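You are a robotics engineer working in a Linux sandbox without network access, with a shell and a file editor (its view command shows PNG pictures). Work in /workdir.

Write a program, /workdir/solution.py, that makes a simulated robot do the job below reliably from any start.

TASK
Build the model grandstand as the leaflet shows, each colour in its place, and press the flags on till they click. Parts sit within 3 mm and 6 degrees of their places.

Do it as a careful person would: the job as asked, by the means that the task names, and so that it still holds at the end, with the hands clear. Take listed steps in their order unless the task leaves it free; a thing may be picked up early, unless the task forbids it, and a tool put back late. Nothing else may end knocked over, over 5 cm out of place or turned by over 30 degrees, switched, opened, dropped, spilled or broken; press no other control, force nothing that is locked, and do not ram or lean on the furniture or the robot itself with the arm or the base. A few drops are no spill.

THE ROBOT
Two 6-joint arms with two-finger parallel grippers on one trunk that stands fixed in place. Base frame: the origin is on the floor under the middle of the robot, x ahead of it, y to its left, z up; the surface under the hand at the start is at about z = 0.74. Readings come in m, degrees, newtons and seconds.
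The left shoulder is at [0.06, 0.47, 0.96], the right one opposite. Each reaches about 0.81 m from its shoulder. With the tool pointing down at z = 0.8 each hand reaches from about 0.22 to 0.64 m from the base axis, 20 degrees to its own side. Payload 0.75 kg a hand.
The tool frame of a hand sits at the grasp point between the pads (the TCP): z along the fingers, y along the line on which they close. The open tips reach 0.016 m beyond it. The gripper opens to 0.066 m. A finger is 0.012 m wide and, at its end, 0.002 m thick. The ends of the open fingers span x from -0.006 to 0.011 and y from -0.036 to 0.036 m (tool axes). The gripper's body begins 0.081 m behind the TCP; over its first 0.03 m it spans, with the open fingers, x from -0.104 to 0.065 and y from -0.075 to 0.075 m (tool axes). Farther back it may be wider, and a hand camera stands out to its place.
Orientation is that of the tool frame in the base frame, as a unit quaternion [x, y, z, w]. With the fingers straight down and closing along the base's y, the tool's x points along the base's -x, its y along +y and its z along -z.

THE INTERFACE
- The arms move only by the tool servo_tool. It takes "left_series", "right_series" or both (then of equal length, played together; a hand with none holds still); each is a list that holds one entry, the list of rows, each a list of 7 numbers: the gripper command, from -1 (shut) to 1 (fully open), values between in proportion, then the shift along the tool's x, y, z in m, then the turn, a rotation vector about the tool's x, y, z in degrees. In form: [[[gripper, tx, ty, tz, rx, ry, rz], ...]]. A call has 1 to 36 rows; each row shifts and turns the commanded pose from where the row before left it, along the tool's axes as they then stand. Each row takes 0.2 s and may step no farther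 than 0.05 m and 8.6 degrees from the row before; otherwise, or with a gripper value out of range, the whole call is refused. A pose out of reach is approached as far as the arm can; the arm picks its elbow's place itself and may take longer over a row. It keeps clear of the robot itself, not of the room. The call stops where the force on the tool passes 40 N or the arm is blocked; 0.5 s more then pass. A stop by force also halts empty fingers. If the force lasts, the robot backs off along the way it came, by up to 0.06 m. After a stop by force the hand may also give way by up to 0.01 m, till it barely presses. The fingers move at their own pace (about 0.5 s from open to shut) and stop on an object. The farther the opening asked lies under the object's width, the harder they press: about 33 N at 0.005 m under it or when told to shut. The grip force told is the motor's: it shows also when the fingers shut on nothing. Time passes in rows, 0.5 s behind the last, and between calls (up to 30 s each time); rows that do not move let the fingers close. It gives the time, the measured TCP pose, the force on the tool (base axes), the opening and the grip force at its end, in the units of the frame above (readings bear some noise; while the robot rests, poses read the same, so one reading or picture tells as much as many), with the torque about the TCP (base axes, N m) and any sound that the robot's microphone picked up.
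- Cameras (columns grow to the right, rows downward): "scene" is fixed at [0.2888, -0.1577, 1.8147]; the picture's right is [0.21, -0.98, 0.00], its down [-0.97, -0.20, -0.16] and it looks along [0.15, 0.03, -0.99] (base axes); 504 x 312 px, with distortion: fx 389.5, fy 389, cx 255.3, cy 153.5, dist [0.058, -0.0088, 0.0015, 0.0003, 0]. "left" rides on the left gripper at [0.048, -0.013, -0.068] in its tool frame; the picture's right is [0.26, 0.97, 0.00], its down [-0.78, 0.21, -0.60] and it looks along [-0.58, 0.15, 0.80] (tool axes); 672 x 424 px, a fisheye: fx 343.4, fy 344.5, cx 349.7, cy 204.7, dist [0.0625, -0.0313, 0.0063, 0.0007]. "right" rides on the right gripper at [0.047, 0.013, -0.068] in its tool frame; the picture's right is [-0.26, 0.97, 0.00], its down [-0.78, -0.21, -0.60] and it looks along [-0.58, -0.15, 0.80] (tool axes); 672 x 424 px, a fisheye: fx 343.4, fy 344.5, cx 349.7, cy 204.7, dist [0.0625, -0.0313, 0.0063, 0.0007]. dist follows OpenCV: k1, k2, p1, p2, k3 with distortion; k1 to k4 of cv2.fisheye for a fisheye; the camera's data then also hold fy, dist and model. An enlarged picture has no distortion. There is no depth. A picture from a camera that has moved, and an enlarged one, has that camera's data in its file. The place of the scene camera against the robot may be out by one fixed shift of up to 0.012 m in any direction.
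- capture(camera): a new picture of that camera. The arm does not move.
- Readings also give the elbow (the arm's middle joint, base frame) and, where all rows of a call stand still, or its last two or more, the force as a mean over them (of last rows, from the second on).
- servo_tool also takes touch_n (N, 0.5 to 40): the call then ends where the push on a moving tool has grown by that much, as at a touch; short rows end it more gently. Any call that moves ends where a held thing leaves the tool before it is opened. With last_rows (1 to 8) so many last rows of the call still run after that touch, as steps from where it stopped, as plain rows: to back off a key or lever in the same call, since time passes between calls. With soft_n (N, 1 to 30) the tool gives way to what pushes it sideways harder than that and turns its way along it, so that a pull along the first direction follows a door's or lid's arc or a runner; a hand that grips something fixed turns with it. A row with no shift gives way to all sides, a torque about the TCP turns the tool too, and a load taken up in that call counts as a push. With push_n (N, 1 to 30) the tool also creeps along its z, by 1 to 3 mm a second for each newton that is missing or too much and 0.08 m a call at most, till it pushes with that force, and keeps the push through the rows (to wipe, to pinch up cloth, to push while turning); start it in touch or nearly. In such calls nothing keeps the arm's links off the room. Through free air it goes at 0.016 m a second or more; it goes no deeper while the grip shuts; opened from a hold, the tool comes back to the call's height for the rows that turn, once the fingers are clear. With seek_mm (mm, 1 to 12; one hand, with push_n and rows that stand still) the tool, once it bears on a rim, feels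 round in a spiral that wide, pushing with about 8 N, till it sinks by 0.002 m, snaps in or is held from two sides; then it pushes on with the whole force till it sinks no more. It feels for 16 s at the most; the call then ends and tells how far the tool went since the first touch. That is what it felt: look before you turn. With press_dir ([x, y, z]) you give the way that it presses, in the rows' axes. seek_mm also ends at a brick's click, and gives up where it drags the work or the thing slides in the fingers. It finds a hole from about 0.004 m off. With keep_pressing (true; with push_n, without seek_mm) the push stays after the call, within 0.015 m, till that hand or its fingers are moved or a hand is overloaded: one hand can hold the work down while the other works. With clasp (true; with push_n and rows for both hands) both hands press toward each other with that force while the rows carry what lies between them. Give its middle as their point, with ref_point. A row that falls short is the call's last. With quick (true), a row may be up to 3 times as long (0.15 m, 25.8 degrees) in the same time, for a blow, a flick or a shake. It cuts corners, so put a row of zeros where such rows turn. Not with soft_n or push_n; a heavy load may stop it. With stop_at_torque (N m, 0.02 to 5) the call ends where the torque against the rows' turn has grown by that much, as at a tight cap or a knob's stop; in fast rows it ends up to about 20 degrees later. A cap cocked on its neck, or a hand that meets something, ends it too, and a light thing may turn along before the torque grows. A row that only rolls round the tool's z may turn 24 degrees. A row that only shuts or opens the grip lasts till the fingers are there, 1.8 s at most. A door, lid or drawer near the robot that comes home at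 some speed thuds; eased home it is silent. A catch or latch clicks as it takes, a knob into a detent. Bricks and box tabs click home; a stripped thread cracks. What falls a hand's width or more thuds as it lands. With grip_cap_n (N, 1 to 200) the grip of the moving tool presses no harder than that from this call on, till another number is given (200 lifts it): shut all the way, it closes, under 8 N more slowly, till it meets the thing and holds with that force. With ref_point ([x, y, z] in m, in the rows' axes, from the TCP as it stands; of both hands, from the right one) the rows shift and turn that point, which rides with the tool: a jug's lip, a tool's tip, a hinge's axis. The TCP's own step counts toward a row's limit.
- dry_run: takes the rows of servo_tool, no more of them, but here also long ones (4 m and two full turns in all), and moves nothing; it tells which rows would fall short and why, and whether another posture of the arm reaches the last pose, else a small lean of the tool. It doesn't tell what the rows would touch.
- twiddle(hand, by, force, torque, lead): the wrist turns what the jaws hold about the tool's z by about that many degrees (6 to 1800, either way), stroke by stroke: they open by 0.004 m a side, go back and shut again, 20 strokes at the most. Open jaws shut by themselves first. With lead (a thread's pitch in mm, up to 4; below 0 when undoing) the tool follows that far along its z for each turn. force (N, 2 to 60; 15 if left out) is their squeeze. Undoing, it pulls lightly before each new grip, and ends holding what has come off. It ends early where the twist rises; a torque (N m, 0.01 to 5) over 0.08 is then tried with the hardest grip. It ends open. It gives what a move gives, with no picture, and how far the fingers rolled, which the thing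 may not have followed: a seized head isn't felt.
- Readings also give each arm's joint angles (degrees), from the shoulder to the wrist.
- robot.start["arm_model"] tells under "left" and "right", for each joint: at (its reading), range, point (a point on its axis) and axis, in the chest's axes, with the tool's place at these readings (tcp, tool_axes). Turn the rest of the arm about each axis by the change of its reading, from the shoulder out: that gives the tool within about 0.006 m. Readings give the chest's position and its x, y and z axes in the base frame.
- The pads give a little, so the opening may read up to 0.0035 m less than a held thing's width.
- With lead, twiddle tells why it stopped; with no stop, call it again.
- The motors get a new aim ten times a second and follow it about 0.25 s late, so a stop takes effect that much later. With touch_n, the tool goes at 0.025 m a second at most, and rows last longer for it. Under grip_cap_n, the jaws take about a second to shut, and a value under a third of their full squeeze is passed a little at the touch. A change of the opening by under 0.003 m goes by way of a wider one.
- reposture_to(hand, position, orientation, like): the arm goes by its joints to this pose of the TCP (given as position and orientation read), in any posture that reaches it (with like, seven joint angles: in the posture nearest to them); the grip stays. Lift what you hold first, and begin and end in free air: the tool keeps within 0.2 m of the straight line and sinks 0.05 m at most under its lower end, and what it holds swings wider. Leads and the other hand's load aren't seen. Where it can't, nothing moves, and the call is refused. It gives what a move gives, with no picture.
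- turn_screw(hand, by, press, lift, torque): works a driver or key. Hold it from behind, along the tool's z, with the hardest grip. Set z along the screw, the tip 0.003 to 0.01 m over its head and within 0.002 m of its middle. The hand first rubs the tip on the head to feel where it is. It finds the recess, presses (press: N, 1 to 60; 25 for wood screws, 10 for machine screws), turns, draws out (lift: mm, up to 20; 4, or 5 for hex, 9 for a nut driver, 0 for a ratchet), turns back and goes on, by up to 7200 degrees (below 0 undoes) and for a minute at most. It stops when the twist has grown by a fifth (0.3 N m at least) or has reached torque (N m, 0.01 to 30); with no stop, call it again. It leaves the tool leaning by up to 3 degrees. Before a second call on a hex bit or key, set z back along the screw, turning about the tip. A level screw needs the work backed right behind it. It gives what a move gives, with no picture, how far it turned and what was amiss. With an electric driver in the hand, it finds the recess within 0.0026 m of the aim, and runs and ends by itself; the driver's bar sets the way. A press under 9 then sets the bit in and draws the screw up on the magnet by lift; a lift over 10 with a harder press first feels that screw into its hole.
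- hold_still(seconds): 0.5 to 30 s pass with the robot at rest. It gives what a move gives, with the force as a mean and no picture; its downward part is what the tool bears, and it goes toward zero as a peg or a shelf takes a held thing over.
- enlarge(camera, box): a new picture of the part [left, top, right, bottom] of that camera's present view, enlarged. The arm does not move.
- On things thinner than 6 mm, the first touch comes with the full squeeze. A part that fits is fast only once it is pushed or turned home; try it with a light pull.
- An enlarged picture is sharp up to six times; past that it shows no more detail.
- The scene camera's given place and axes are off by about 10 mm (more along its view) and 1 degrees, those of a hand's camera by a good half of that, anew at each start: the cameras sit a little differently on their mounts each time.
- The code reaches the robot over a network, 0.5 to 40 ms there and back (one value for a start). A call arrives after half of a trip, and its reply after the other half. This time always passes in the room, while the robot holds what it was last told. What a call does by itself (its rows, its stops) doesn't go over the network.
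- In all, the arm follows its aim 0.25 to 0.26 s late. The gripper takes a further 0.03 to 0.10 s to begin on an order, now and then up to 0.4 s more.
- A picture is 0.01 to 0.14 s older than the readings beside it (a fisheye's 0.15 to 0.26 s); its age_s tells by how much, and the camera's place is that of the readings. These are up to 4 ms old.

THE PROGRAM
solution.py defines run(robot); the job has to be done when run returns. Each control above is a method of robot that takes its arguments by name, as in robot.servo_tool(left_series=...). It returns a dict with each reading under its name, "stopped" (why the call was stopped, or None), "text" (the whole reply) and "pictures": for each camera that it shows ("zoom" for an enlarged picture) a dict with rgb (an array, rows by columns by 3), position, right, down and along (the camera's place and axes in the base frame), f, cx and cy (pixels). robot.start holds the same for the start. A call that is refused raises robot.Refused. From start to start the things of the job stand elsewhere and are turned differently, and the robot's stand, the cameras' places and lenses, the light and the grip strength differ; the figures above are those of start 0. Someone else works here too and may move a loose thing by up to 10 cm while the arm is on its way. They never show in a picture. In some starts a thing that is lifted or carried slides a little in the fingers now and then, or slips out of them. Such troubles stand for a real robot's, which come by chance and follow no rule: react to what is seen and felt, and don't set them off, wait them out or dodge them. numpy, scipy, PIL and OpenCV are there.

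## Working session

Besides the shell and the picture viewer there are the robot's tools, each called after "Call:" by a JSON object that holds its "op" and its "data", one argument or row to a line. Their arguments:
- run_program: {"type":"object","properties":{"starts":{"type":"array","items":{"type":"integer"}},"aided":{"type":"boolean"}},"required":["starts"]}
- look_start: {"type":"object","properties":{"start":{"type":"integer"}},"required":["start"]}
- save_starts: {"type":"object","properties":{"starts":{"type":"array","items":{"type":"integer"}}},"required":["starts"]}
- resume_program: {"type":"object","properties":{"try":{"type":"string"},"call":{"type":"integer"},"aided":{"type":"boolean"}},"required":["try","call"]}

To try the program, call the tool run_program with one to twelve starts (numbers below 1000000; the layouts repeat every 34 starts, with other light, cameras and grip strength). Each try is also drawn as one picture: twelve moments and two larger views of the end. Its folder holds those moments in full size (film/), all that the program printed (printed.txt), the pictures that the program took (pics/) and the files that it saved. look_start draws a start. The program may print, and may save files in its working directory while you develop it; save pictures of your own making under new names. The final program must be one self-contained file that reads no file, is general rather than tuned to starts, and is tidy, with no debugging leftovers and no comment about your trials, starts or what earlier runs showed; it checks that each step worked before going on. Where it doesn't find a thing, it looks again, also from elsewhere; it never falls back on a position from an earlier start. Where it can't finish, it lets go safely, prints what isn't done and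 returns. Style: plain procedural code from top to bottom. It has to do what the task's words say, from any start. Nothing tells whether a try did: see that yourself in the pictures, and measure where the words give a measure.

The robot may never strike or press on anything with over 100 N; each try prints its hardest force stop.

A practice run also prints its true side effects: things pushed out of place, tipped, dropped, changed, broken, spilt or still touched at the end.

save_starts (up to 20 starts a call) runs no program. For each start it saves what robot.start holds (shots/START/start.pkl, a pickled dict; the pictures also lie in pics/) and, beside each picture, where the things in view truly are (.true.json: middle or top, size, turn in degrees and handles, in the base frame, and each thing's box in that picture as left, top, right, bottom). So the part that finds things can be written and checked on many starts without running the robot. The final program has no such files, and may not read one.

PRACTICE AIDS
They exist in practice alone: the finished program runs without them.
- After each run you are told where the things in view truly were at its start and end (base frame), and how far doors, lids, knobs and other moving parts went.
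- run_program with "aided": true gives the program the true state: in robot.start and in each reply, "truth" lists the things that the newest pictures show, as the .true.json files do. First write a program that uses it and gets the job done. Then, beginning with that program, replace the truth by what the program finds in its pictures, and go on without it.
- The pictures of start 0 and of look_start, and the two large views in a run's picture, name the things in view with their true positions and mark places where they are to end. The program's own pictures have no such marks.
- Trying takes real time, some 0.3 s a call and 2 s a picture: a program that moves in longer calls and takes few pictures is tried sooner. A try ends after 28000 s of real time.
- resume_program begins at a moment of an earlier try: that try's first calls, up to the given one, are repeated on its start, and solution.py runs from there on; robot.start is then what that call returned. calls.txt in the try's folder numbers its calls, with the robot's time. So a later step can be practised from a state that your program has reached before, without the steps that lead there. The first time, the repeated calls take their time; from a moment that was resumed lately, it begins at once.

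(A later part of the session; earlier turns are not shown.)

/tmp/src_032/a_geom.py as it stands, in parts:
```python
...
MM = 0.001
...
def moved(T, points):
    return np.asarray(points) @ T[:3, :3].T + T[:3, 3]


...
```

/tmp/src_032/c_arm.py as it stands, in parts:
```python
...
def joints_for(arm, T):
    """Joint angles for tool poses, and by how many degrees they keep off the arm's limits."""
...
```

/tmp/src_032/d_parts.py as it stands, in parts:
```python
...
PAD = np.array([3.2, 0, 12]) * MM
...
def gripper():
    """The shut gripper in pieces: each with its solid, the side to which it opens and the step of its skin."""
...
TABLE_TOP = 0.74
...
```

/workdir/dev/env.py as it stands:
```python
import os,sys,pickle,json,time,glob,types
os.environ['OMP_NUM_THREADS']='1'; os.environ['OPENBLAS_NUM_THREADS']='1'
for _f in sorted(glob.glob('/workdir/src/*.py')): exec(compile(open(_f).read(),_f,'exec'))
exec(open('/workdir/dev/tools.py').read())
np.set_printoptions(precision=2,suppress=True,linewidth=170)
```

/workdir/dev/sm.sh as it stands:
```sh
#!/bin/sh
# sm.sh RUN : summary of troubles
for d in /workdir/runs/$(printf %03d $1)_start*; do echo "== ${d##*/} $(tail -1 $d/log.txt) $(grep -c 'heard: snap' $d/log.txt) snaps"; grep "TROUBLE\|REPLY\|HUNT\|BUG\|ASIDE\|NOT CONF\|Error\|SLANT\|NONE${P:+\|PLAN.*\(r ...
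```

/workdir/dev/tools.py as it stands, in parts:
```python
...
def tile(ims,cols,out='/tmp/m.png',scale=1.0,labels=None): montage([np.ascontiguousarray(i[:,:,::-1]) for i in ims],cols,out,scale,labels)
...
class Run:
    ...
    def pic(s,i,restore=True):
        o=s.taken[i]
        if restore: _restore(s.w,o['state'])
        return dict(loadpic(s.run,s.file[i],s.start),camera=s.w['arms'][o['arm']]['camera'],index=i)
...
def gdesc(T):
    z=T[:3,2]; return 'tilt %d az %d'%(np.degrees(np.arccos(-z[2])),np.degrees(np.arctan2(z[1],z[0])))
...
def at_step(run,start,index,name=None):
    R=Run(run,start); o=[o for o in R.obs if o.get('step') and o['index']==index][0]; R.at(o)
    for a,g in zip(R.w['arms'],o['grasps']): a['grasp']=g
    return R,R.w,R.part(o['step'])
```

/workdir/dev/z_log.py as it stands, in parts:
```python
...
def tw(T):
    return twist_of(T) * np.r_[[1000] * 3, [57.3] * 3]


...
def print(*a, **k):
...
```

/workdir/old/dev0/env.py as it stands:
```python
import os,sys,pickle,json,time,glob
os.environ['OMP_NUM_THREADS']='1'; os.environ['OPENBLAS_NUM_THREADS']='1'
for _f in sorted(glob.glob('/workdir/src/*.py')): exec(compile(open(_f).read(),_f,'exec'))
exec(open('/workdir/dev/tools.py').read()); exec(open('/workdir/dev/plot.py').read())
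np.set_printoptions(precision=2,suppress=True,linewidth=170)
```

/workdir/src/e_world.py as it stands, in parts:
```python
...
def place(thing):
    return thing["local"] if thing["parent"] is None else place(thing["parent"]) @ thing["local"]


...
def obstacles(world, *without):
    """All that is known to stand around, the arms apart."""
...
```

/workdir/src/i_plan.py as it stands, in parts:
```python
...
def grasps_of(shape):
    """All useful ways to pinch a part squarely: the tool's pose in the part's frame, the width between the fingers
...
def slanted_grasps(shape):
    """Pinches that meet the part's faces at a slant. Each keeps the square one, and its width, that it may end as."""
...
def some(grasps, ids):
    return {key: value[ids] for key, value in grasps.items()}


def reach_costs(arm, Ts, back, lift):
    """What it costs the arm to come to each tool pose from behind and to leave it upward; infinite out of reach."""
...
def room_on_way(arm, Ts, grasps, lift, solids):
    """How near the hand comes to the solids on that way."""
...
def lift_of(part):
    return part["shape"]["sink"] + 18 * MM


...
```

Call:
{"op": "run_program", "data": {
  "starts": [32,33,55,58,65,56,80,108,81,82,102,103]
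}}

```text
start 32: the program ran to its end; ended at 1337 s after 805 calls; force stops 0; side effects: none; picture: runs/034_start32/film.png
truly, at the start (base frame, m): stepped frame middle [0.545, -0.205, 0.78], turned -90.0 degrees; stepped frame middle [0.545, -0.257, 0.78], turned -90.0 degrees; stepped frame middle [0.545, -0.309, 0.78], turned -90.0 degrees; seat row middle [0.366, 0.255, 0.755], turned -90.0 degrees; spectator figure middle [0.471, -0.194, 0.76], turned 117.0 degrees; seat row middle [0.312, 0.255, 0.755], turned -90.0 degrees; spectator figure middle [0.365, 0.024, 0.76], turned -144.0 degrees; seat row middle [0.42, 0.255, 0.755], turned -90.0 degrees; spectator figure middle [0.332, -0.445, 0.76], turned -161.0 degrees; wall panel middle [0.45, -0.315, 0.796], turned -90.0 degrees; advert board middle [0.388, -0.38, 0.762], turned -90.0 degrees; advert board middle [0.388, -0.245, 0.762], turned -90.0 degrees; roof post middle [0.515, -0.37, 0.806], turned -90.0 degrees; roof post middle [0.515, -0.422, 0.806], turned -90.0 degrees; roof post middle [0.57, -0.37, 0.806], turned -90.0 degrees; roof post middle [0.57, -0.422, 0.806], turned -90.0 degrees
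truly, at the end (base frame, m): stepped frame middle [0.47, 0.056, 0.786], turned -90.0 degrees; stepped frame middle [0.471, -0.024, 0.786], turned -90.0 degrees; stepped frame middle [0.471, -0.104, 0.786], turned -90.0 degrees; seat row middle [0.445, -0.024, 0.789], turned -90.0 degrees; spectator figure middle [0.443, -0.064, 0.803], turned -90.0 degrees; seat row middle [0.471, -0.024, 0.806], turned -90.0 degrees; seat row middle [0.497, -0.024, 0.823], turned -90.0 degrees; wall panel middle [0.526, -0.024, 0.802], turned -90.0 degrees; advert board middle [0.417, 0.027, 0.768], turned -90.0 degrees; advert board middle [0.418, -0.076, 0.768], turned -90.0 degrees; roof post middle [0.523, 0.089, 0.812], turned -179.0 degrees; roof post middle [0.524, -0.137, 0.812], turned 0.0 degrees; roof post middle [0.417, 0.089, 0.812], turned 91.0 degrees; roof post middle [0.418, -0.138, 0.812], turned -90.0 degrees; grandstand roof middle [0.47, -0.024, 0.877], turned -90.0 degrees; chequered flag middle [0.471, -0.115, 0.895], turned -90.0 degrees

start 33: the program ran to its end; ended at 1420 s after 851 calls; force stops 0; side effects: none; picture: runs/034_start33/film.png
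truly, at the start (base frame, m): stepped frame middle [0.545, -0.205, 0.78], turned -90.0 degrees; stepped frame middle [0.545, -0.257, 0.78], turned -90.0 degrees; stepped frame middle [0.545, -0.309, 0.78], turned -90.0 degrees; seat row middle [0.366, 0.255, 0.755], turned -90.0 degrees; spectator figure middle [0.288, -0.409, 0.76], turned 146.0 degrees; seat row middle [0.292, 0.119, 0.755], turned 94.0 degrees; spectator figure middle [0.316, -0.014, 0.76], turned 93.0 degrees; seat row middle [0.42, 0.255, 0.755], turned -90.0 degrees; spectator figure middle [0.463, -0.477, 0.747], turned 84.0 degrees; wall panel middle [0.45, -0.315, 0.796], turned -90.0 degrees; advert board middle [0.388, -0.38, 0.762], turned -90.0 degrees; advert board middle [0.388, -0.245, 0.762], turned -90.0 degrees; roof post middle [0.515, -0.37, 0.806], turned -90.0 degrees; roof post middle [0.515, -0.422, 0.806], turned -90.0 degrees; roof post middle [0.57, -0.37, 0.806], turned -90.0 degrees; roof post middle [0.57, -0.422, 0.806], turned -90.0 degrees
truly, at the end (base frame, m): stepped frame middle [0.469, 0.057, 0.786], turned -90.0 degrees; stepped frame middle [0.469, -0.023, 0.786], turned -90.0 degrees; stepped frame middle [0.469, -0.103, 0.786], turned -90.0 degrees; seat row middle [0.444, -0.023, 0.789], turned -90.0 degrees; spectator figure middle [0.441, -0.063, 0.803], turned -90.0 degrees; seat row middle [0.469, -0.024, 0.806], turned -90.0 degrees; spectator figure middle [0.466, 0.016, 0.82], turned -90.0 degrees; seat row middle [0.496, -0.024, 0.823], turned -90.0 degrees; spectator figure middle [0.493, -0.044, 0.837], turned -90.0 degrees; wall panel middle [0.522, -0.023, 0.802], turned -90.0 degrees; advert board middle [0.416, 0.027, 0.768], turned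 -90.0 degrees; advert board middle [0.416, -0.074, 0.768], turned -90.0 degrees; roof post middle [0.522, 0.09, 0.812], turned -180.0 degrees; roof post middle [0.522, -0.136, 0.812], turned 0.0 degrees; roof post middle [0.416, 0.09, 0.812], turned 90.0 degrees; roof post middle [0.416, -0.137, 0.812], turned -90.0 degrees
the left arm was stopped: stopped in row 8 (left hand): the held thing left the tool; the

start 55: the program ran to its end; ended at 1284 s after 802 calls; force stops 0; side effects: none; picture: runs/034_start55/film.png
truly, at the start (base frame, m): stepped frame middle [0.545, -0.205, 0.78], turned -90.0 degrees; stepped frame middle [0.545, -0.257, 0.78], turned -90.0 degrees; stepped frame middle [0.545, -0.309, 0.78], turned -90.0 degrees; seat row middle [0.365, 0.172, 0.755], turned -91.0 degrees; spectator figure middle [0.431, -0.174, 0.76], turned 86.0 degrees; seat row middle [0.29, 0.224, 0.755], turned -89.0 degrees; spectator figure middle [0.578, -0.039, 0.76], turned -51.0 degrees; seat row middle [0.42, 0.255, 0.755], turned -90.0 degrees; spectator figure middle [0.293, -0.054, 0.76], turned 66.0 degrees; wall panel middle [0.45, -0.315, 0.796], turned -90.0 degrees; advert board middle [0.388, -0.38, 0.762], turned -90.0 degrees; advert board middle [0.388, -0.245, 0.762], turned -90.0 degrees; roof post middle [0.515, -0.37, 0.806], turned -90.0 degrees; roof post middle [0.515, -0.422, 0.806], turned -90.0 degrees; roof post middle [0.57, -0.37, 0.806], turned -90.0 degrees; roof post middle [0.57, -0.422, 0.806], turned -90.0 degrees
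truly, at the end (base frame, m): stepped frame middle [0.47, 0.055, 0.786], turned -90.0 degrees; stepped frame middle [0.47, -0.025, 0.786], turned -90.0 degrees; stepped frame middle [0.47, -0.105, 0.786], turned -90.0 degrees; seat row middle [0.445, -0.025, 0.789], turned -90.0 degrees; spectator figure middle [0.442, -0.065, 0.803], turned -90.0 degrees; seat row middle [0.471, -0.025, 0.806], turned -90.0 degrees; spectator figure middle [0.468, 0.015, 0.82], turned -90.0 degrees; seat row middle [0.496, -0.025, 0.823], turned -90.0 degrees; spectator figure middle [0.494, -0.046, 0.837], turned -90.0 degrees; wall panel middle [0.524, -0.025, 0.802], turned -90.0 degrees; advert board middle [0.417, 0.026, 0.768], turned -90.0 degrees; advert board middle [0.417, -0.076, 0.768], turned -90.0 degrees; roof post middle [0.523, -0.138, 0.812], turned 0.0 degrees; roof post middle [0.417, 0.088, 0.812], turned 90.0 degrees; roof post middle [0.417, -0.138, 0.812], turned -90.0 degrees; grandstand roof middle [0.47, -0.025, 0.877], turned -90.0 degrees

start 58: the program ran to its end; ended at 1572 s after 954 calls; force stops 0; side effects: none; picture: runs/034_start58/film.png
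truly, at the start (base frame, m): stepped frame middle [0.645, -0.205, 0.78], turned -90.0 degrees; stepped frame middle [0.645, -0.257, 0.78], turned -90.0 degrees; stepped frame middle [0.645, -0.309, 0.78], turned -90.0 degrees; seat row middle [0.464, 0.279, 0.755], turned -90.0 degrees; spectator figure middle [0.505, -0.561, 0.754], turned -78.0 degrees; seat row middle [0.412, 0.255, 0.755], turned -90.0 degrees; spectator figure middle [0.419, -0.291, 0.76], turned 39.0 degrees; seat row middle [0.52, 0.255, 0.755], turned -90.0 degrees; spectator figure middle [0.356, -0.033, 0.754], turned -148.0 degrees; wall panel middle [0.55, -0.315, 0.796], turned -90.0 degrees; advert board middle [0.488, -0.38, 0.762], turned -90.0 degrees; advert board middle [0.488, -0.245, 0.762], turned -90.0 degrees; roof post middle [0.615, -0.37, 0.806], turned -90.0 degrees; roof post middle [0.615, -0.422, 0.806], turned -90.0 degrees; roof post middle [0.67, -0.37, 0.806], turned -90.0 degrees; roof post middle [0.67, -0.422, 0.806], turned -90.0 degrees
truly, at the end (base frame, m): stepped frame middle [0.541, -0.032, 0.786], turned -93.0 degrees; stepped frame middle [0.544, 0.048, 0.786], turned -93.0 degrees; stepped frame middle [0.538, -0.112, 0.786], turned -93.0 degrees; seat row middle [0.516, -0.031, 0.789], turned -92.0 degrees; spectator figure middle [0.511, -0.07, 0.803], turned -92.0 degrees; seat row middle [0.541, -0.032, 0.806], turned -92.0 degrees; spectator figure middle [0.54, 0.008, 0.82], turned -92.0 degrees; seat row middle [0.567, -0.033, 0.823], turned -92.0 degrees; spectator figure middle [0.564, -0.053, 0.837], turned -92.0 degrees; wall panel middle [0.596, -0.035, 0.802], turned -92.0 degrees; advert board middle [0.49, 0.021, 0.768], turned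 -92.0 degrees; advert board middle [0.486, -0.081, 0.768], turned -92.0 degrees; roof post middle [0.492, 0.083, 0.812], turned -2.0 degrees; roof post middle [0.484, -0.143, 0.812], turned -92.0 degrees; grandstand roof middle [0.541, -0.032, 0.877], turned -92.0 degrees; chequered flag middle [0.543, 0.039, 0.895], turned -92.0 degrees

start 65: the program ran to its end; ended at 1586 s after 951 calls; force stops 0; side effects: none; picture: runs/034_start65/film.png
truly, at the start (base frame, m): stepped frame middle [0.595, -0.205, 0.78], turned -90.0 degrees; stepped frame middle [0.595, -0.257, 0.78], turned -90.0 degrees; stepped frame middle [0.595, -0.309, 0.78], turned -90.0 degrees; seat row middle [0.421, 0.186, 0.755], turned -91.0 degrees; spectator figure middle [0.377, -0.545, 0.754], turned -124.0 degrees; seat row middle [0.362, 0.255, 0.755], turned -90.0 degrees; spectator figure middle [0.62, 0.023, 0.76], turned -150.0 degrees; seat row middle [0.475, 0.343, 0.755], turned 93.0 degrees; spectator figure middle [0.337, -0.036, 0.76], turned 49.0 degrees; wall panel middle [0.5, -0.315, 0.796], turned -90.0 degrees; advert board middle [0.438, -0.38, 0.762], turned -90.0 degrees; advert board middle [0.438, -0.245, 0.762], turned -90.0 degrees; roof post middle [0.565, -0.37, 0.806], turned -90.0 degrees; roof post middle [0.565, -0.422, 0.806], turned -90.0 degrees; roof post middle [0.62, -0.37, 0.806], turned -90.0 degrees; roof post middle [0.62, -0.422, 0.806], turned -90.0 degrees
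truly, at the end (base frame, m): stepped frame middle [0.519, 0.056, 0.786], turned -90.0 degrees; stepped frame middle [0.52, -0.024, 0.786], turned -90.0 degrees; stepped frame middle [0.52, -0.104, 0.786], turned -90.0 degrees; seat row middle [0.494, -0.024, 0.789], turned -90.0 degrees; spectator figure middle [0.492, -0.064, 0.803], turned -90.0 degrees; seat row middle [0.52, -0.024, 0.806], turned -90.0 degrees; spectator figure middle [0.517, 0.016, 0.82], turned -90.0 degrees; advert board middle [0.466, 0.027, 0.768], turned -90.0 degrees; advert board middle [0.467, -0.075, 0.768], turned -90.0 degrees; roof post middle [0.466, 0.089, 0.812], turned -90.0 degrees; roof post middle [0.467, -0.137, 0.812], turned -90.0 degrees; grandstand roof middle [0.519, -0.024, 0.877], turned -90.0 degrees; chequered flag middle [0.762, -0.257, 0.767], turned -161.0 degrees; chequered flag middle [0.519, 0.047, 0.895], turned -90.0 degrees
the white row doesn't sit right
the left arm was stopped: stopped in row 7 (left hand): the held thing left the tool; the 
the right arm was stopped: stopped in row 8 (right hand): the held thing left the tool; th
no hand can bring the right flag to its place
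not done: the right flag is not in its place

start 56: the program ran to its end; ended at 1495 s after 880 calls; force stops 0; side effects: none; picture: runs/034_start56/film.png
truly, at the start (base frame, m): stepped frame middle [0.545, -0.205, 0.78], turned -90.0 degrees; stepped frame middle [0.545, -0.257, 0.78], turned -90.0 degrees; stepped frame middle [0.545, -0.309, 0.78], turned -90.0 degrees; seat row middle [0.366, 0.255, 0.755], turned -90.0 degrees; spectator figure middle [0.328, -0.024, 0.76], turned 129.0 degrees; seat row middle [0.282, 0.346, 0.755], turned 92.0 degrees; spectator figure middle [0.256, -0.321, 0.747], turned -137.0 degrees; seat row middle [0.42, 0.255, 0.755], turned -90.0 degrees; spectator figure middle [0.593, -0.121, 0.76], turned 94.0 degrees; wall panel middle [0.45, -0.315, 0.796], turned -90.0 degrees; advert board middle [0.388, -0.38, 0.762], turned -90.0 degrees; advert board middle [0.388, -0.245, 0.762], turned -90.0 degrees; roof post middle [0.515, -0.37, 0.806], turned -90.0 degrees; roof post middle [0.515, -0.422, 0.806], turned -90.0 degrees; roof post middle [0.57, -0.37, 0.806], turned -90.0 degrees; roof post middle [0.57, -0.422, 0.806], turned -90.0 degrees
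truly, at the end (base frame, m): stepped frame middle [0.47, 0.055, 0.786], turned -90.0 degrees; stepped frame middle [0.47, -0.025, 0.786], turned -90.0 degrees; stepped frame middle [0.47, -0.105, 0.786], turned -90.0 degrees; seat row middle [0.445, -0.025, 0.789], turned -90.0 degrees; spectator figure middle [0.441, -0.065, 0.803], turned -90.0 degrees; seat row middle [0.471, -0.024, 0.806], turned -90.0 degrees; spectator figure middle [0.468, 0.015, 0.82], turned -90.0 degrees; seat row middle [0.496, -0.025, 0.823], turned -90.0 degrees; wall panel middle [0.523, -0.024, 0.802], turned -90.0 degrees; advert board middle [0.417, 0.026, 0.768], turned -90.0 degrees; advert board middle [0.417, -0.075, 0.768], turned -90.0 degrees; roof post middle [0.523, 0.088, 0.812], turned -180.0 degrees; roof post middle [0.417, 0.089, 0.812], turned 90.0 degrees; roof post middle [0.417, -0.137, 0.812], turned -180.0 degrees; grandstand roof middle [0.471, -0.025, 0.877], turned 90.0 degrees; chequered flag middle [0.47, 0.047, 0.895], turned -90.0 degrees
the fingers don't get to the green figure

start 80: the program ran to its end; ended at 1282 s after 741 calls; force stops 0; side effects: none; picture: runs/034_start80/film.png
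truly, at the start (base frame, m): stepped frame middle [0.545, -0.255, 0.78], turned -90.0 degrees; stepped frame middle [0.545, -0.307, 0.78], turned -90.0 degrees; stepped frame middle [0.545, -0.359, 0.78], turned -90.0 degrees; seat row middle [0.364, 0.278, 0.755], turned 95.0 degrees; spectator figure middle [0.419, -0.545, 0.754], turned 92.0 degrees; seat row middle [0.312, 0.205, 0.755], turned -90.0 degrees; spectator figure middle [0.349, -0.029, 0.76], turned -7.0 degrees; seat row middle [0.422, 0.239, 0.755], turned -86.0 degrees; spectator figure middle [0.276, -0.171, 0.76], turned -50.0 degrees; wall panel middle [0.45, -0.365, 0.796], turned -90.0 degrees; advert board middle [0.388, -0.43, 0.762], turned -90.0 degrees; advert board middle [0.388, -0.295, 0.762], turned -90.0 degrees; roof post middle [0.515, -0.42, 0.806], turned -90.0 degrees; roof post middle [0.515, -0.472, 0.806], turned -90.0 degrees; roof post middle [0.57, -0.42, 0.806], turned -90.0 degrees; roof post middle [0.57, -0.472, 0.806], turned -90.0 degrees
truly, at the end (base frame, m): stepped frame middle [0.471, 0.005, 0.786], turned -90.0 degrees; stepped frame middle [0.471, -0.075, 0.786], turned -90.0 degrees; stepped frame middle [0.471, -0.155, 0.786], turned -90.0 degrees; seat row middle [0.445, -0.075, 0.789], turned -90.0 degrees; spectator figure middle [0.442, -0.115, 0.803], turned -90.0 degrees; seat row middle [0.47, -0.074, 0.806], turned -90.0 degrees; spectator figure middle [0.467, -0.034, 0.82], turned -90.0 degrees; seat row middle [0.496, -0.074, 0.823], turned -90.0 degrees; spectator figure middle [0.493, -0.094, 0.837], turned -90.0 degrees; wall panel middle [0.523, -0.075, 0.802], turned -90.0 degrees; advert board middle [0.418, -0.024, 0.768],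 turned -90.0 degrees; advert board middle [0.417, -0.126, 0.768], turned -90.0 degrees; roof post middle [0.524, 0.038, 0.812], turned 90.0 degrees; roof post middle [0.523, -0.188, 0.812], turned 0.0 degrees; roof post middle [0.417, 0.038, 0.812], turned 90.0 degrees; roof post middle [0.418, -0.188, 0.812], turned -180.0 degrees
the white row is no longer where it was
the right arm has no free way

start 108: the program ran to its end; ended at 1399 s after 816 calls; force stops 0; side effects: none; picture: runs/034_start108/film.png
truly, at the start (base frame, m): stepped frame middle [0.595, -0.305, 0.78], turned -90.0 degrees; stepped frame middle [0.595, -0.357, 0.78], turned -90.0 degrees; stepped frame middle [0.595, -0.409, 0.78], turned -90.0 degrees; seat row middle [0.416, 0.155, 0.755], turned -90.0 degrees; spectator figure middle [0.345, -0.291, 0.76], turned -132.0 degrees; seat row middle [0.362, 0.155, 0.755], turned -90.0 degrees; spectator figure middle [0.501, -0.648, 0.754], turned 38.0 degrees; seat row middle [0.469, 0.198, 0.755], turned 88.0 degrees; spectator figure middle [0.405, -0.224, 0.76], turned -103.0 degrees; wall panel middle [0.5, -0.415, 0.796], turned -90.0 degrees; advert board middle [0.438, -0.48, 0.762], turned -90.0 degrees; advert board middle [0.438, -0.345, 0.762], turned -90.0 degrees; roof post middle [0.565, -0.47, 0.806], turned -90.0 degrees; roof post middle [0.565, -0.522, 0.806], turned -90.0 degrees; roof post middle [0.62, -0.47, 0.806], turned -90.0 degrees; roof post middle [0.62, -0.522, 0.806], turned -90.0 degrees
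truly, at the end (base frame, m): stepped frame middle [0.52, -0.045, 0.786], turned -90.0 degrees; stepped frame middle [0.52, -0.125, 0.786], turned -90.0 degrees; stepped frame middle [0.52, -0.205, 0.786], turned -90.0 degrees; seat row middle [0.494, -0.125, 0.789], turned -90.0 degrees; spectator figure middle [0.491, -0.165, 0.803], turned -90.0 degrees; seat row middle [0.521, -0.125, 0.806], turned -90.0 degrees; spectator figure middle [0.517, -0.085, 0.82], turned -90.0 degrees; seat row middle [0.547, -0.124, 0.823], turned -90.0 degrees; spectator figure middle [0.544, -0.144, 0.837], turned -90.0 degrees; wall panel middle [0.573, -0.125, 0.802], turned -90.0 degrees; advert board middle [0.467, -0.074, 0.768], turned -90.0 degrees; advert board middle [0.467, -0.176, 0.768], turned -90.0 degrees; roof post middle [0.573, -0.012, 0.812], turned 0.0 degrees; roof post middle [0.573, -0.238, 0.812], turned 0.0 degrees; roof post middle [0.467, -0.012, 0.812], turned 0.0 degrees; roof post middle [0.467, -0.238, 0.812], turned -90.0 degrees

start 81: the program ran to its end; ended at 1514 s after 858 calls; force stops 0; side effects: none; picture: runs/034_start81/film.png
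truly, at the start (base frame, m): stepped frame middle [0.595, -0.255, 0.78], turned -90.0 degrees; stepped frame middle [0.595, -0.307, 0.78], turned -90.0 degrees; stepped frame middle [0.595, -0.359, 0.78], turned -90.0 degrees; seat row middle [0.416, 0.205, 0.755], turned -90.0 degrees; spectator figure middle [0.333, -0.337, 0.76], turned 33.0 degrees; seat row middle [0.347, -0.055, 0.755], turned -89.0 degrees; spectator figure middle [0.403, -0.191, 0.76], turned -72.0 degrees; seat row middle [0.47, 0.205, 0.755], turned -90.0 degrees; spectator figure middle [0.676, -0.404, 0.747], turned 116.0 degrees; wall panel middle [0.5, -0.365, 0.796], turned -90.0 degrees; advert board middle [0.438, -0.43, 0.762], turned -90.0 degrees; advert board middle [0.438, -0.295, 0.762], turned -90.0 degrees; roof post middle [0.565, -0.42, 0.806], turned -90.0 degrees; roof post middle [0.565, -0.472, 0.806], turned -90.0 degrees; roof post middle [0.62, -0.42, 0.806], turned -90.0 degrees; roof post middle [0.62, -0.472, 0.806], turned -90.0 degrees
truly, at the end (base frame, m): stepped frame middle [0.52, 0.005, 0.786], turned -90.0 degrees; stepped frame middle [0.52, -0.075, 0.786], turned -90.0 degrees; stepped frame middle [0.521, -0.155, 0.786], turned -90.0 degrees; seat row middle [0.495, -0.075, 0.789], turned -90.0 degrees; seat row middle [0.52, -0.075, 0.806], turned -90.0 degrees; spectator figure middle [0.517, -0.035, 0.82], turned -90.0 degrees; seat row middle [0.547, -0.074, 0.823], turned -90.0 degrees; spectator figure middle [0.544, -0.094, 0.837], turned -90.0 degrees; wall panel middle [0.573, -0.075, 0.802], turned -90.0 degrees; advert board middle [0.467, -0.024, 0.768], turned -90.0 degrees; advert board middle [0.467, -0.126, 0.768], turned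 -90.0 degrees; roof post middle [0.573, 0.038, 0.812], turned 90.0 degrees; roof post middle [0.574, -0.188, 0.812], turned 90.0 degrees; roof post middle [0.467, 0.038, 0.812], turned 90.0 degrees; roof post middle [0.467, -0.188, 0.812], turned 90.0 degrees; grandstand roof middle [0.52, -0.075, 0.877], turned -90.0 degrees
the back right post is no longer where it was

start 82: the program ran to its end; ended at 1447 s after 853 calls; force stops 0; side effects: none; picture: runs/034_start82/film.png
truly, at the start (base frame, m): stepped frame middle [0.595, -0.205, 0.78], turned -90.0 degrees; stepped frame middle [0.595, -0.257, 0.78], turned -90.0 degrees; stepped frame middle [0.595, -0.309, 0.78], turned -90.0 degrees; seat row middle [0.417, 0.222, 0.755], turned -87.0 degrees; spectator figure middle [0.307, -0.239, 0.754], turned -69.0 degrees; seat row middle [0.362, 0.255, 0.755], turned -90.0 degrees; spectator figure middle [0.342, -0.519, 0.754], turned 115.0 degrees; seat row middle [0.47, 0.255, 0.755], turned -90.0 degrees; spectator figure middle [0.665, -0.406, 0.757], turned 124.0 degrees; wall panel middle [0.5, -0.315, 0.796], turned -90.0 degrees; advert board middle [0.438, -0.38, 0.762], turned -90.0 degrees; advert board middle [0.438, -0.245, 0.762], turned -90.0 degrees; roof post middle [0.565, -0.37, 0.806], turned -90.0 degrees; roof post middle [0.565, -0.422, 0.806], turned -90.0 degrees; roof post middle [0.62, -0.37, 0.806], turned -90.0 degrees; roof post middle [0.62, -0.422, 0.806], turned -90.0 degrees
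truly, at the end (base frame, m): stepped frame middle [0.521, -0.103, 0.786], turned -89.0 degrees; stepped frame middle [0.52, -0.023, 0.786], turned -89.0 degrees; stepped frame middle [0.519, 0.057, 0.786], turned -89.0 degrees; seat row middle [0.494, -0.023, 0.789], turned -89.0 degrees; spectator figure middle [0.492, -0.063, 0.803], turned -89.0 degrees; seat row middle [0.52, -0.024, 0.806], turned -89.0 degrees; spectator figure middle [0.517, 0.016, 0.82], turned -90.0 degrees; seat row middle [0.546, -0.023, 0.823], turned -89.0 degrees; spectator figure middle [0.543, -0.042, 0.837], turned -89.0 degrees; wall panel middle [0.573, -0.022, 0.802], turned -89.0 degrees; advert board middle [0.466, 0.027, 0.768], turned -89.0 degrees; advert board middle [0.467, -0.075, 0.768], turned -89.0 degrees; roof post middle [0.571, 0.09, 0.812], turned -89.0 degrees; roof post middle [0.574, -0.136, 0.812], turned 1.0 degrees; roof post middle [0.465, 0.089, 0.812], turned -89.0 degrees; roof post middle [0.469, -0.137, 0.812], turned -89.0 degrees
no hand can bring the orange figure to its place

start 102: the program ran to its end; ended at 1454 s after 889 calls; force stops 0; side effects: none; picture: runs/034_start102/film.png
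truly, at the start (base frame, m): stepped frame middle [0.595, -0.255, 0.78], turned -90.0 degrees; stepped frame middle [0.595, -0.307, 0.78], turned -90.0 degrees; stepped frame middle [0.595, -0.359, 0.78], turned -90.0 degrees; seat row middle [0.416, 0.205, 0.755], turned -90.0 degrees; spectator figure middle [0.394, -0.055, 0.76], turned 94.0 degrees; seat row middle [0.362, 0.205, 0.755], turned -90.0 degrees; spectator figure middle [0.479, -0.543, 0.754], turned 61.0 degrees; seat row middle [0.47, 0.205, 0.755], turned -90.0 degrees; spectator figure middle [0.464, -0.247, 0.76], turned -173.0 degrees; wall panel middle [0.5, -0.365, 0.796], turned -90.0 degrees; advert board middle [0.438, -0.43, 0.762], turned -90.0 degrees; advert board middle [0.438, -0.295, 0.762], turned -90.0 degrees; roof post middle [0.565, -0.42, 0.806], turned -90.0 degrees; roof post middle [0.565, -0.472, 0.806], turned -90.0 degrees; roof post middle [0.62, -0.42, 0.806], turned -90.0 degrees; roof post middle [0.62, -0.472, 0.806], turned -90.0 degrees
truly, at the end (base frame, m): stepped frame middle [0.519, 0.004, 0.786], turned -90.0 degrees; stepped frame middle [0.52, -0.076, 0.786], turned -90.0 degrees; stepped frame middle [0.52, -0.156, 0.786], turned -90.0 degrees; seat row middle [0.494, -0.076, 0.789], turned -90.0 degrees; spectator figure middle [0.491, -0.116, 0.803], turned -90.0 degrees; seat row middle [0.52, -0.076, 0.806], turned -90.0 degrees; spectator figure middle [0.516, -0.035, 0.82], turned -90.0 degrees; seat row middle [0.546, -0.076, 0.823], turned -90.0 degrees; spectator figure middle [0.544, -0.095, 0.837], turned -90.0 degrees; wall panel middle [0.572, -0.076, 0.802], turned -90.0 degrees; advert board middle [0.466, -0.025, 0.768], turned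 -90.0 degrees; advert board middle [0.467, -0.127, 0.768], turned -90.0 degrees; roof post middle [0.571, 0.038, 0.812], turned 90.0 degrees; roof post middle [0.573, -0.189, 0.812], turned -1.0 degrees; roof post middle [0.466, 0.036, 0.812], turned 0.0 degrees; roof post middle [0.467, -0.189, 0.812], turned -90.0 degrees

start 103: the program ran to its end; ended at 1175 s after 722 calls; force stops 0; side effects: none; picture: runs/034_start103/film.png
truly, at the start (base frame, m): stepped frame middle [0.495, -0.255, 0.78], turned -90.0 degrees; stepped frame middle [0.495, -0.307, 0.78], turned -90.0 degrees; stepped frame middle [0.495, -0.359, 0.78], turned -90.0 degrees; seat row middle [0.316, 0.205, 0.755], turned -90.0 degrees; spectator figure middle [0.451, -0.591, 0.754], turned 69.0 degrees; seat row middle [0.262, 0.205, 0.755], turned -90.0 degrees; spectator figure middle [0.282, -0.032, 0.76], turned 131.0 degrees; seat row middle [0.37, 0.205, 0.755], turned -90.0 degrees; spectator figure middle [0.288, 0.001, 0.76], turned 94.0 degrees; wall panel middle [0.4, -0.365, 0.796], turned -90.0 degrees; advert board middle [0.338, -0.43, 0.762], turned -90.0 degrees; advert board middle [0.338, -0.295, 0.762], turned -90.0 degrees; roof post middle [0.465, -0.42, 0.806], turned -90.0 degrees; roof post middle [0.465, -0.472, 0.806], turned -90.0 degrees; roof post middle [0.52, -0.42, 0.806], turned -90.0 degrees; roof post middle [0.52, -0.472, 0.806], turned -90.0 degrees
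truly, at the end (base frame, m): stepped frame middle [0.42, 0.005, 0.786], turned -90.0 degrees; stepped frame middle [0.42, -0.075, 0.786], turned -90.0 degrees; stepped frame middle [0.42, -0.155, 0.786], turned -90.0 degrees; seat row middle [0.395, -0.075, 0.789], turned -90.0 degrees; spectator figure middle [0.392, -0.116, 0.803], turned -90.0 degrees; seat row middle [0.42, -0.074, 0.806], turned -90.0 degrees; spectator figure middle [0.417, -0.034, 0.82], turned -90.0 degrees; seat row middle [0.446, -0.074, 0.823], turned -90.0 degrees; spectator figure middle [0.443, -0.095, 0.837], turned -90.0 degrees; wall panel middle [0.473, -0.075, 0.802], turned -90.0 degrees; advert board middle [0.367, -0.024, 0.768], turned -90.0 degrees; advert board middle [0.367, -0.126, 0.768], turned -90.0 degrees; roof post middle [0.473, 0.038, 0.812], turned 90.0 degrees; roof post middle [0.473, -0.188, 0.812], turned 0.0 degrees; roof post middle [0.367, 0.038, 0.812], turned 90.0 degrees; roof post middle [0.367, -0.188, 0.812], turned 180.0 degrees
the front left post is no longer where it was
```

```bash
cd /workdir; N=14 W=170 dev/sm.sh 34
```

```text
== 034_start102  889 1453.8 cpu 223 mem 357 2 snaps
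== 034_start103  722 1175.2 cpu 178 mem 359 2 snaps
 482 761.3 TROUBLE the front left post is no longer where it was
 490 777.0 HUNT front left post True [99.92 -345.19 -17.24 0.11 0.05 0.1]
== 034_start108  816 1398.5 cpu 188 mem 361 2 snaps
== 034_start32  805 1336.9 cpu 210 mem 730 2 snaps
 742 1195.8 PLAN right flag right 12.3 pad [0.15 0.02 10.02] w 15.0 tilt 46 az -26 rest [312. -143. 746. 0. -0. 180.] SLANT
 755 1225.7 PLAN right flag right 4.4 pad [-0.22 0.46 10.96] w 15.0 tilt 45 az -26 rest [317. -196. 746. -0. 0. -150.] SLANT
== 034_start33  851 1420.3 cpu 200 mem 359 2 snaps
 238 401.2 REPLY left stopped in row 8 (left hand): the held thing left the tool; the commanded pose is now the measured one stopped in row 8 (left hand): the held thing 
 238 401.2 TROUBLE the left arm was stopped: stopped in row 8 (left hand): the held thing left the tool; the commanded pose is now the measured one
 249 417.2 HUNT white row True [-171.99 120.83 -18.05 -0.34 -0.05 -162.3]
== 034_start55  802 1284.2 cpu 184 mem 359 2 snaps
== 034_start56  880 1494.6 cpu 230 mem 417 2 snaps
 326 518.5 PLAN green figure right 14.9 pad [-3.84 3. 14.67] w 22.3 tilt 1 az 94 hand [313. 70. 922. 0. 76. 123.] SLANT
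 339 548.7 PLAN green figure right 12.1 pad [0.56 4.11 15.99] w 22.3 tilt 1 az 71 hand [313. 70. 862. 0. 76. 123.] SLANT
 356 581.4 TROUBLE the fingers don't get to the green figure
 360 587.0 PLAN green figure right 14.7 pad [0.59 4.04 15.93] w 22.3 tilt 36 az 29 hand [313. 70. 862. 0. 76. 123.] SLANT
 377 614.8 TROUBLE the fingers don't get to the green figure
 381 620.1 PLAN green figure right 18.6 pad [0.64 4.01 15.89] w 22.3 tilt 36 az 29 rest [304. -69. 754. 88. 23. 23.] SLANT
== 034_start58  954 1572.2 cpu 218 mem 357 2 snaps
== 034_start65  951 1586.5 cpu 275 mem 733 1 snaps
 281 449.8 NOT CONFIRMED white row
 281 449.8 TROUBLE the white row doesn't sit right
 289 469.9 HUNT white row True [-5.79 3.53 37.6 0.09 -7.53 0.29]
 328 541.8 REPLY left stopped in row 7 (left hand): the held thing left the tool; the commanded pose is now the measured one stopped in row 7 (left hand): the held thing 
 328 541.8 TROUBLE the left arm was stopped: stopped in row 7 (left hand): the held thing left the tool; the commanded pose is now the measured one
 339 560.3 HUNT blue row True [-43.15 365.6 -19.34 2.89 -0.22 -176.48]
 487 814.6 REPLY right stopped in row 8 (right hand): the held thing left the tool; the commanded pose is now the measured one stopped in row 8 (right hand): the held thi
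 487 814.6 TROUBLE the right arm was stopped: stopped in row 8 (right hand): the held thing left the tool; the commanded pose is now the measured one
 498 834.5 HUNT wall True [-19.65 -289.75 -18.14 0.25 0.08 -179.96]
 928 1488.0 PLAN right flag NONE
 928 1488.0 PLAN right flag NONE
 928 1488.0 TROUBLE no hand can bring the right flag to its place
 936 1515.4 HUNT right flag True [251.33 -229.26 -24.2 -0. 0.09 -70.96]
 936 1515.4 TROUBLE no hand can bring the right flag to its place
== 034_start80  741 1282.2 cpu 218 mem 360 2 snaps
 197 342.1 TROUBLE the white row is no longer where it was
 205 354.8 HUNT white row True [-129.54 189.58 -17.83 0. 0.62 -0.05]
 482 808.4 TROUBLE the right arm has no free way
== 034_start81  858 1513.7 cpu 261 mem 418 2 snaps
 367 596.7 PLAN orange figure NONE
 367 596.7 PLAN orange figure NONE
 666 1174.2 TROUBLE the back right post is no longer where it was
 674 1190.1 HUNT back right post True [45.1 -397. -17.94 -0.01 -0.12 -89.83]
== 034_start82  853 1446.8 cpu 269 mem 417 2 snaps
 351 553.5 PLAN orange figure NONE
 351 553.5 PLAN orange figure NONE
 351 553.5 PLAN front right post NONE
 351 553.5 TROUBLE no hand can bring the orange figure to its place
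 360 603.7 HUNT orange figure True [137.81 -382.91 -19.01 -27.22 8.99 -142.44]
 360 603.7 PLAN front right post NONE
 360 603.7 TROUBLE no hand can bring the orange figure to its place
 671 1126.9 HUNT orange figure True [138.23 -382.76 -19.45 -26.01 8.58 -141.47]
```

```bash
cd /workdir; grep "flag" runs/034_start65/log.txt | grep "pin \|PLAN\|HUNT\|STEP" | cut -c1-170; python - <<'E'
exec(open('/workdir/dev/env.py').read())
fs=sorted(os.listdir('runs/034_start65/film'))
ims=[cv2.imread('runs/034_start65/film/'+fs[k])[:,:,::-1] for k in (0,-1)]
R=Run(34,65)
ids=[i for i in sorted(R.taken) if i>928]
print(ids)
ims+=[cv2.resize(R.pic(i)['rgb'],(640,400)) for i in ids[:2]]
tile(ims,2)
E
```

```text
  33   61.5 pin 33 left flag True [-123. -354.    9.] [-121.26 -362.47  -17.68   -0.21    0.      9.33]
  34   61.5 pin 34 right flag True [ 269. -234.   -9.] [ 251.03 -230.37  -23.68   -0.05   -0.33  -70.65]
 871 1391.8 STEP left flag
 871 1391.8 PLAN left flag right 6.0 pad [0.  0.  8.5] w 13.0 tilt 0 az -64 rest [361. -69. 746.  -0.   0.   0.] 
 885 1417.0 PLAN left flag right 5.1 pad [0.12 0.35 8.58] w 13.0 tilt 0 az -2 rest [361. -69. 746.  -0.   0.   0.] 
 893 1433.2 STEP left flag
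 893 1433.2 PLAN left flag left 2.8 pad [ 0.  0. 10.] w 13.0 tilt 30 az -89 build  
 909 1460.4 PLAN left flag left 1.1 pad [ 0.03 -0.08 10.39] w 13.0 tilt 29 az -90 build  
 928 1488.0 STEP right flag
 928 1488.0 PLAN right flag NONE
 928 1488.0 PLAN right flag NONE
 928 1488.0 STEP right flag
 936 1515.4 HUNT right flag True [ 251.33 -229.26  -24.2    -0.      0.09  -70.96]
 936 1515.4 PLAN right flag NONE
 936 1515.4 PLAN right flag NONE
 936 1515.4 STEP right flag
 943 1541.5 HUNT right flag True [ 251.26 -229.2   -24.16   -0.      0.1   -71.08]
 943 1541.5 PLAN right flag NONE
 943 1541.5 PLAN right flag NONE
 943 1541.5 STEP right flag
 950 1567.8 HUNT right flag True [ 251.22 -229.21  -24.09   -0.05    0.17  -71.1 ]
 950 1567.8 PLAN right flag NONE
 950 1567.8 PLAN right flag NONE
[932, 933, 935, 936, 939, 940, 942, 943, 946, 947, 949, 950]
```

View /tmp/m.png

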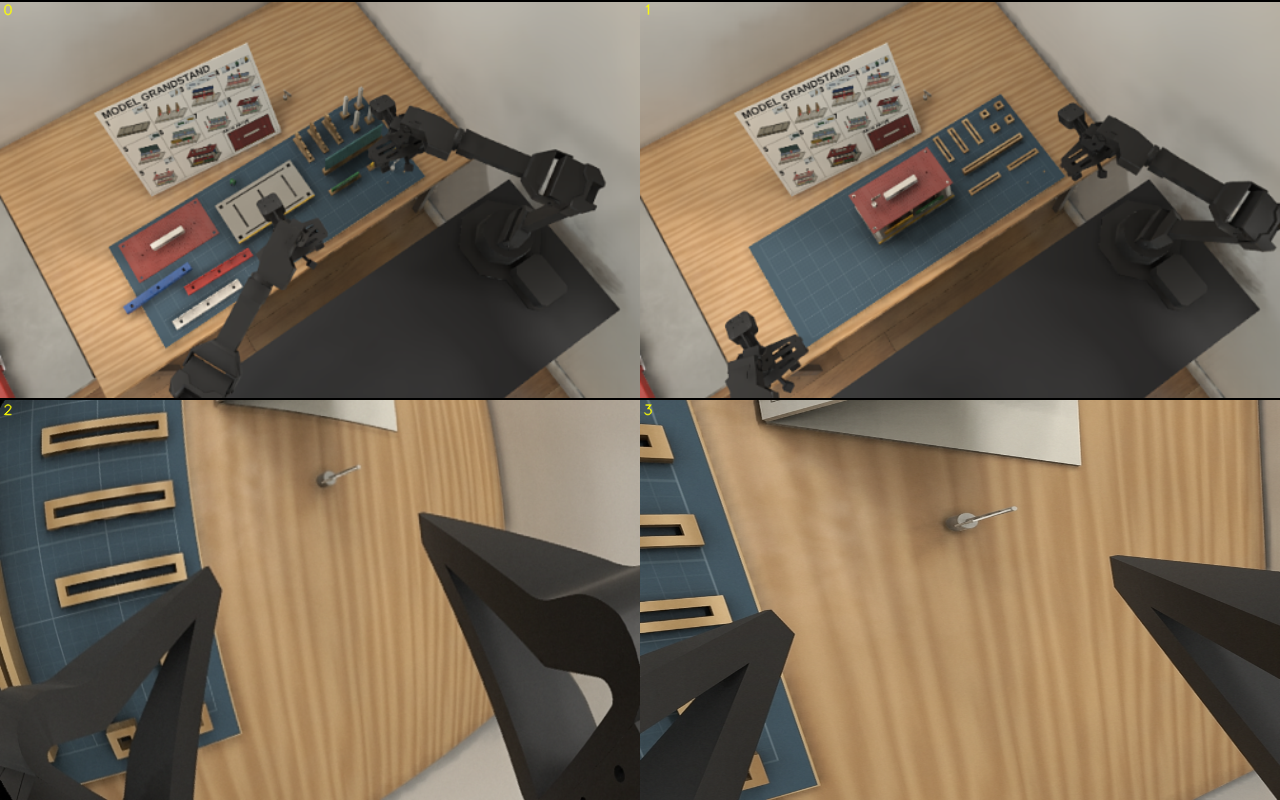

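```bash
cd /workdir; cat > /tmp/t.py <<'E'
exec(open('/workdir/dev/env.py').read())
R,w,p=at_step(34,65,928)
print(tw(w['leaflet']['local']), place(w['kit'])[:3,3], place(p)[:3,3])
arm=w['arms'][1]; sol=obstacles(w,p)
for nm,g in (('square',grasps_of(p['shape'])),('slant',slanted_grasps(p['shape']))):
    Ts=place(p)@g['G']
    rc=reach_costs(arm,Ts,g['back'],lift_of(p)); ok=np.isfinite(rc)
    print(nm,len(Ts),ok.sum())
    q,room=joints_for(arm,Ts)
    above=np.array([ (T[2,:3]@np.concatenate([pc["corners"] for pc, side, _ in gripper() if not side]).T).min()+T[2,3]>TABLE_TOP+5*MM for T in Ts])
    for i in np.argsort(-np.where(above,room,-99))[:8]:
        r=room_on_way(arm,Ts[i:i+1],some(g,[i]),lift_of(p),sol)[0]
        r2=room_on_way(arm,Ts[i:i+1],some(g,[i]),lift_of(p),obstacles(w,p,w['leaflet']))[0]
        print('  room %.1f rc %.1f cost %.1f'%(room[i],rc[i],g['cost'][i]),gdesc(Ts[i]),(moved(g['G'][i],PAD)/MM).round(),q[i].round(),'clear %.1f / %.1f'%(r/MM,r2/MM))
print(arm['limits'],arm['bend'],arm['upper'],arm['fore'],arm['stem'],arm['shoulder'])
E
python /tmp/t.py
```

```text
[184.55  50.18 -20.87  -2.68 -61.87  -4.43] [ 0.52 -0.02  0.76] [ 0.77 -0.25  0.74]
square 2150 0
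  room -8.3 rc inf cost 1.7 tilt 45 az 19 [ 0. -4. 10.] [16. 74. 31.  4. 29. -6.] clear 3.4 / 3.4
  room -8.6 rc inf cost 1.2 tilt 45 az 19 [ 0. -4.  8.] [16. 75. 31.  4. 29. -6.] clear 1.9 / 1.9
  room -8.9 rc inf cost 1.2 tilt 45 az 19 [ 0. -4.  6.] [16. 75. 31.  4. 29. -6.] clear -0.1 / -0.1
  room -9.2 rc inf cost 0.9 tilt 45 az 19 [ 0. -2. 10.] [16. 75. 30.  4. 30. -6.] clear 3.4 / 3.4
  room -9.2 rc inf cost 1.8 tilt 45 az 19 [ 0. -4.  4.] [16. 75. 31.  4. 29. -6.] clear -2.1 / -2.1
  room -9.4 rc inf cost 0.4 tilt 45 az 19 [ 0. -2.  8.] [16. 75. 30.  4. 30. -6.] clear 1.9 / 1.9
  room -9.4 rc inf cost 2.6 tilt 45 az 19 [ 0. -4.  3.] [16. 75. 31.  4. 29. -6.] clear -3.6 / -3.6
  room -9.7 rc inf cost 0.4 tilt 45 az 19 [ 0. -2.  6.] [16. 76. 29.  4. 30. -6.] clear -0.1 / -0.1
slant 19113 0
  room -7.4 rc inf cost 6.5 tilt 45 az 19 [ 1. -5. 10.] [ 16.  73.  33.   4.  28. -18.] clear 0.3 / 1.9
  room -7.4 rc inf cost 6.5 tilt 45 az 19 [-1. -5. 10.] [16. 73. 33.  4. 28.  6.] clear 1.7 / 1.9
  room -7.7 rc inf cost 6.4 tilt 45 az 19 [-0. -5.  8.] [ 16.  74.  33.   4.  28. -18.] clear -0.2 / -0.2
  room -7.7 rc inf cost 8.4 tilt 45 az 19 [ 1. -5.  8.] [ 16.  74.  33.   4.  28. -30.] clear -2.0 / -2.0
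  room -7.7 rc inf cost 6.4 tilt 45 az 19 [-0. -5.  8.] [16. 74. 33.  4. 28.  6.] clear -0.0 / -0.0
  room -7.9 rc inf cost 6.1 tilt 45 az 19 [ 0. -4. 12.] [ 16.  74.  32.   4.  29. -18.] clear -0.7 / 3.3
  room -7.9 rc inf cost 6.1 tilt 45 az 19 [-0. -4. 12.] [16. 74. 32.  4. 29.  6.] clear 1.1 / 3.4
  room -8.0 rc inf cost 7.7 tilt 45 az 19 [-0. -4. 10.] [ 17.  74.  32.   4.  29. -30.] clear -0.8 / -0.3
[[-175.  175.]
 [-104.   70.]
 [   2.  178.]
 [-175.  175.]
 [-105.  126.]
 [-175.  175.]] 11.227974761086976 0.30581433910135736 0.2999530296563114 0.19971852693228037 [ 0.06 -0.47  0.96]
```

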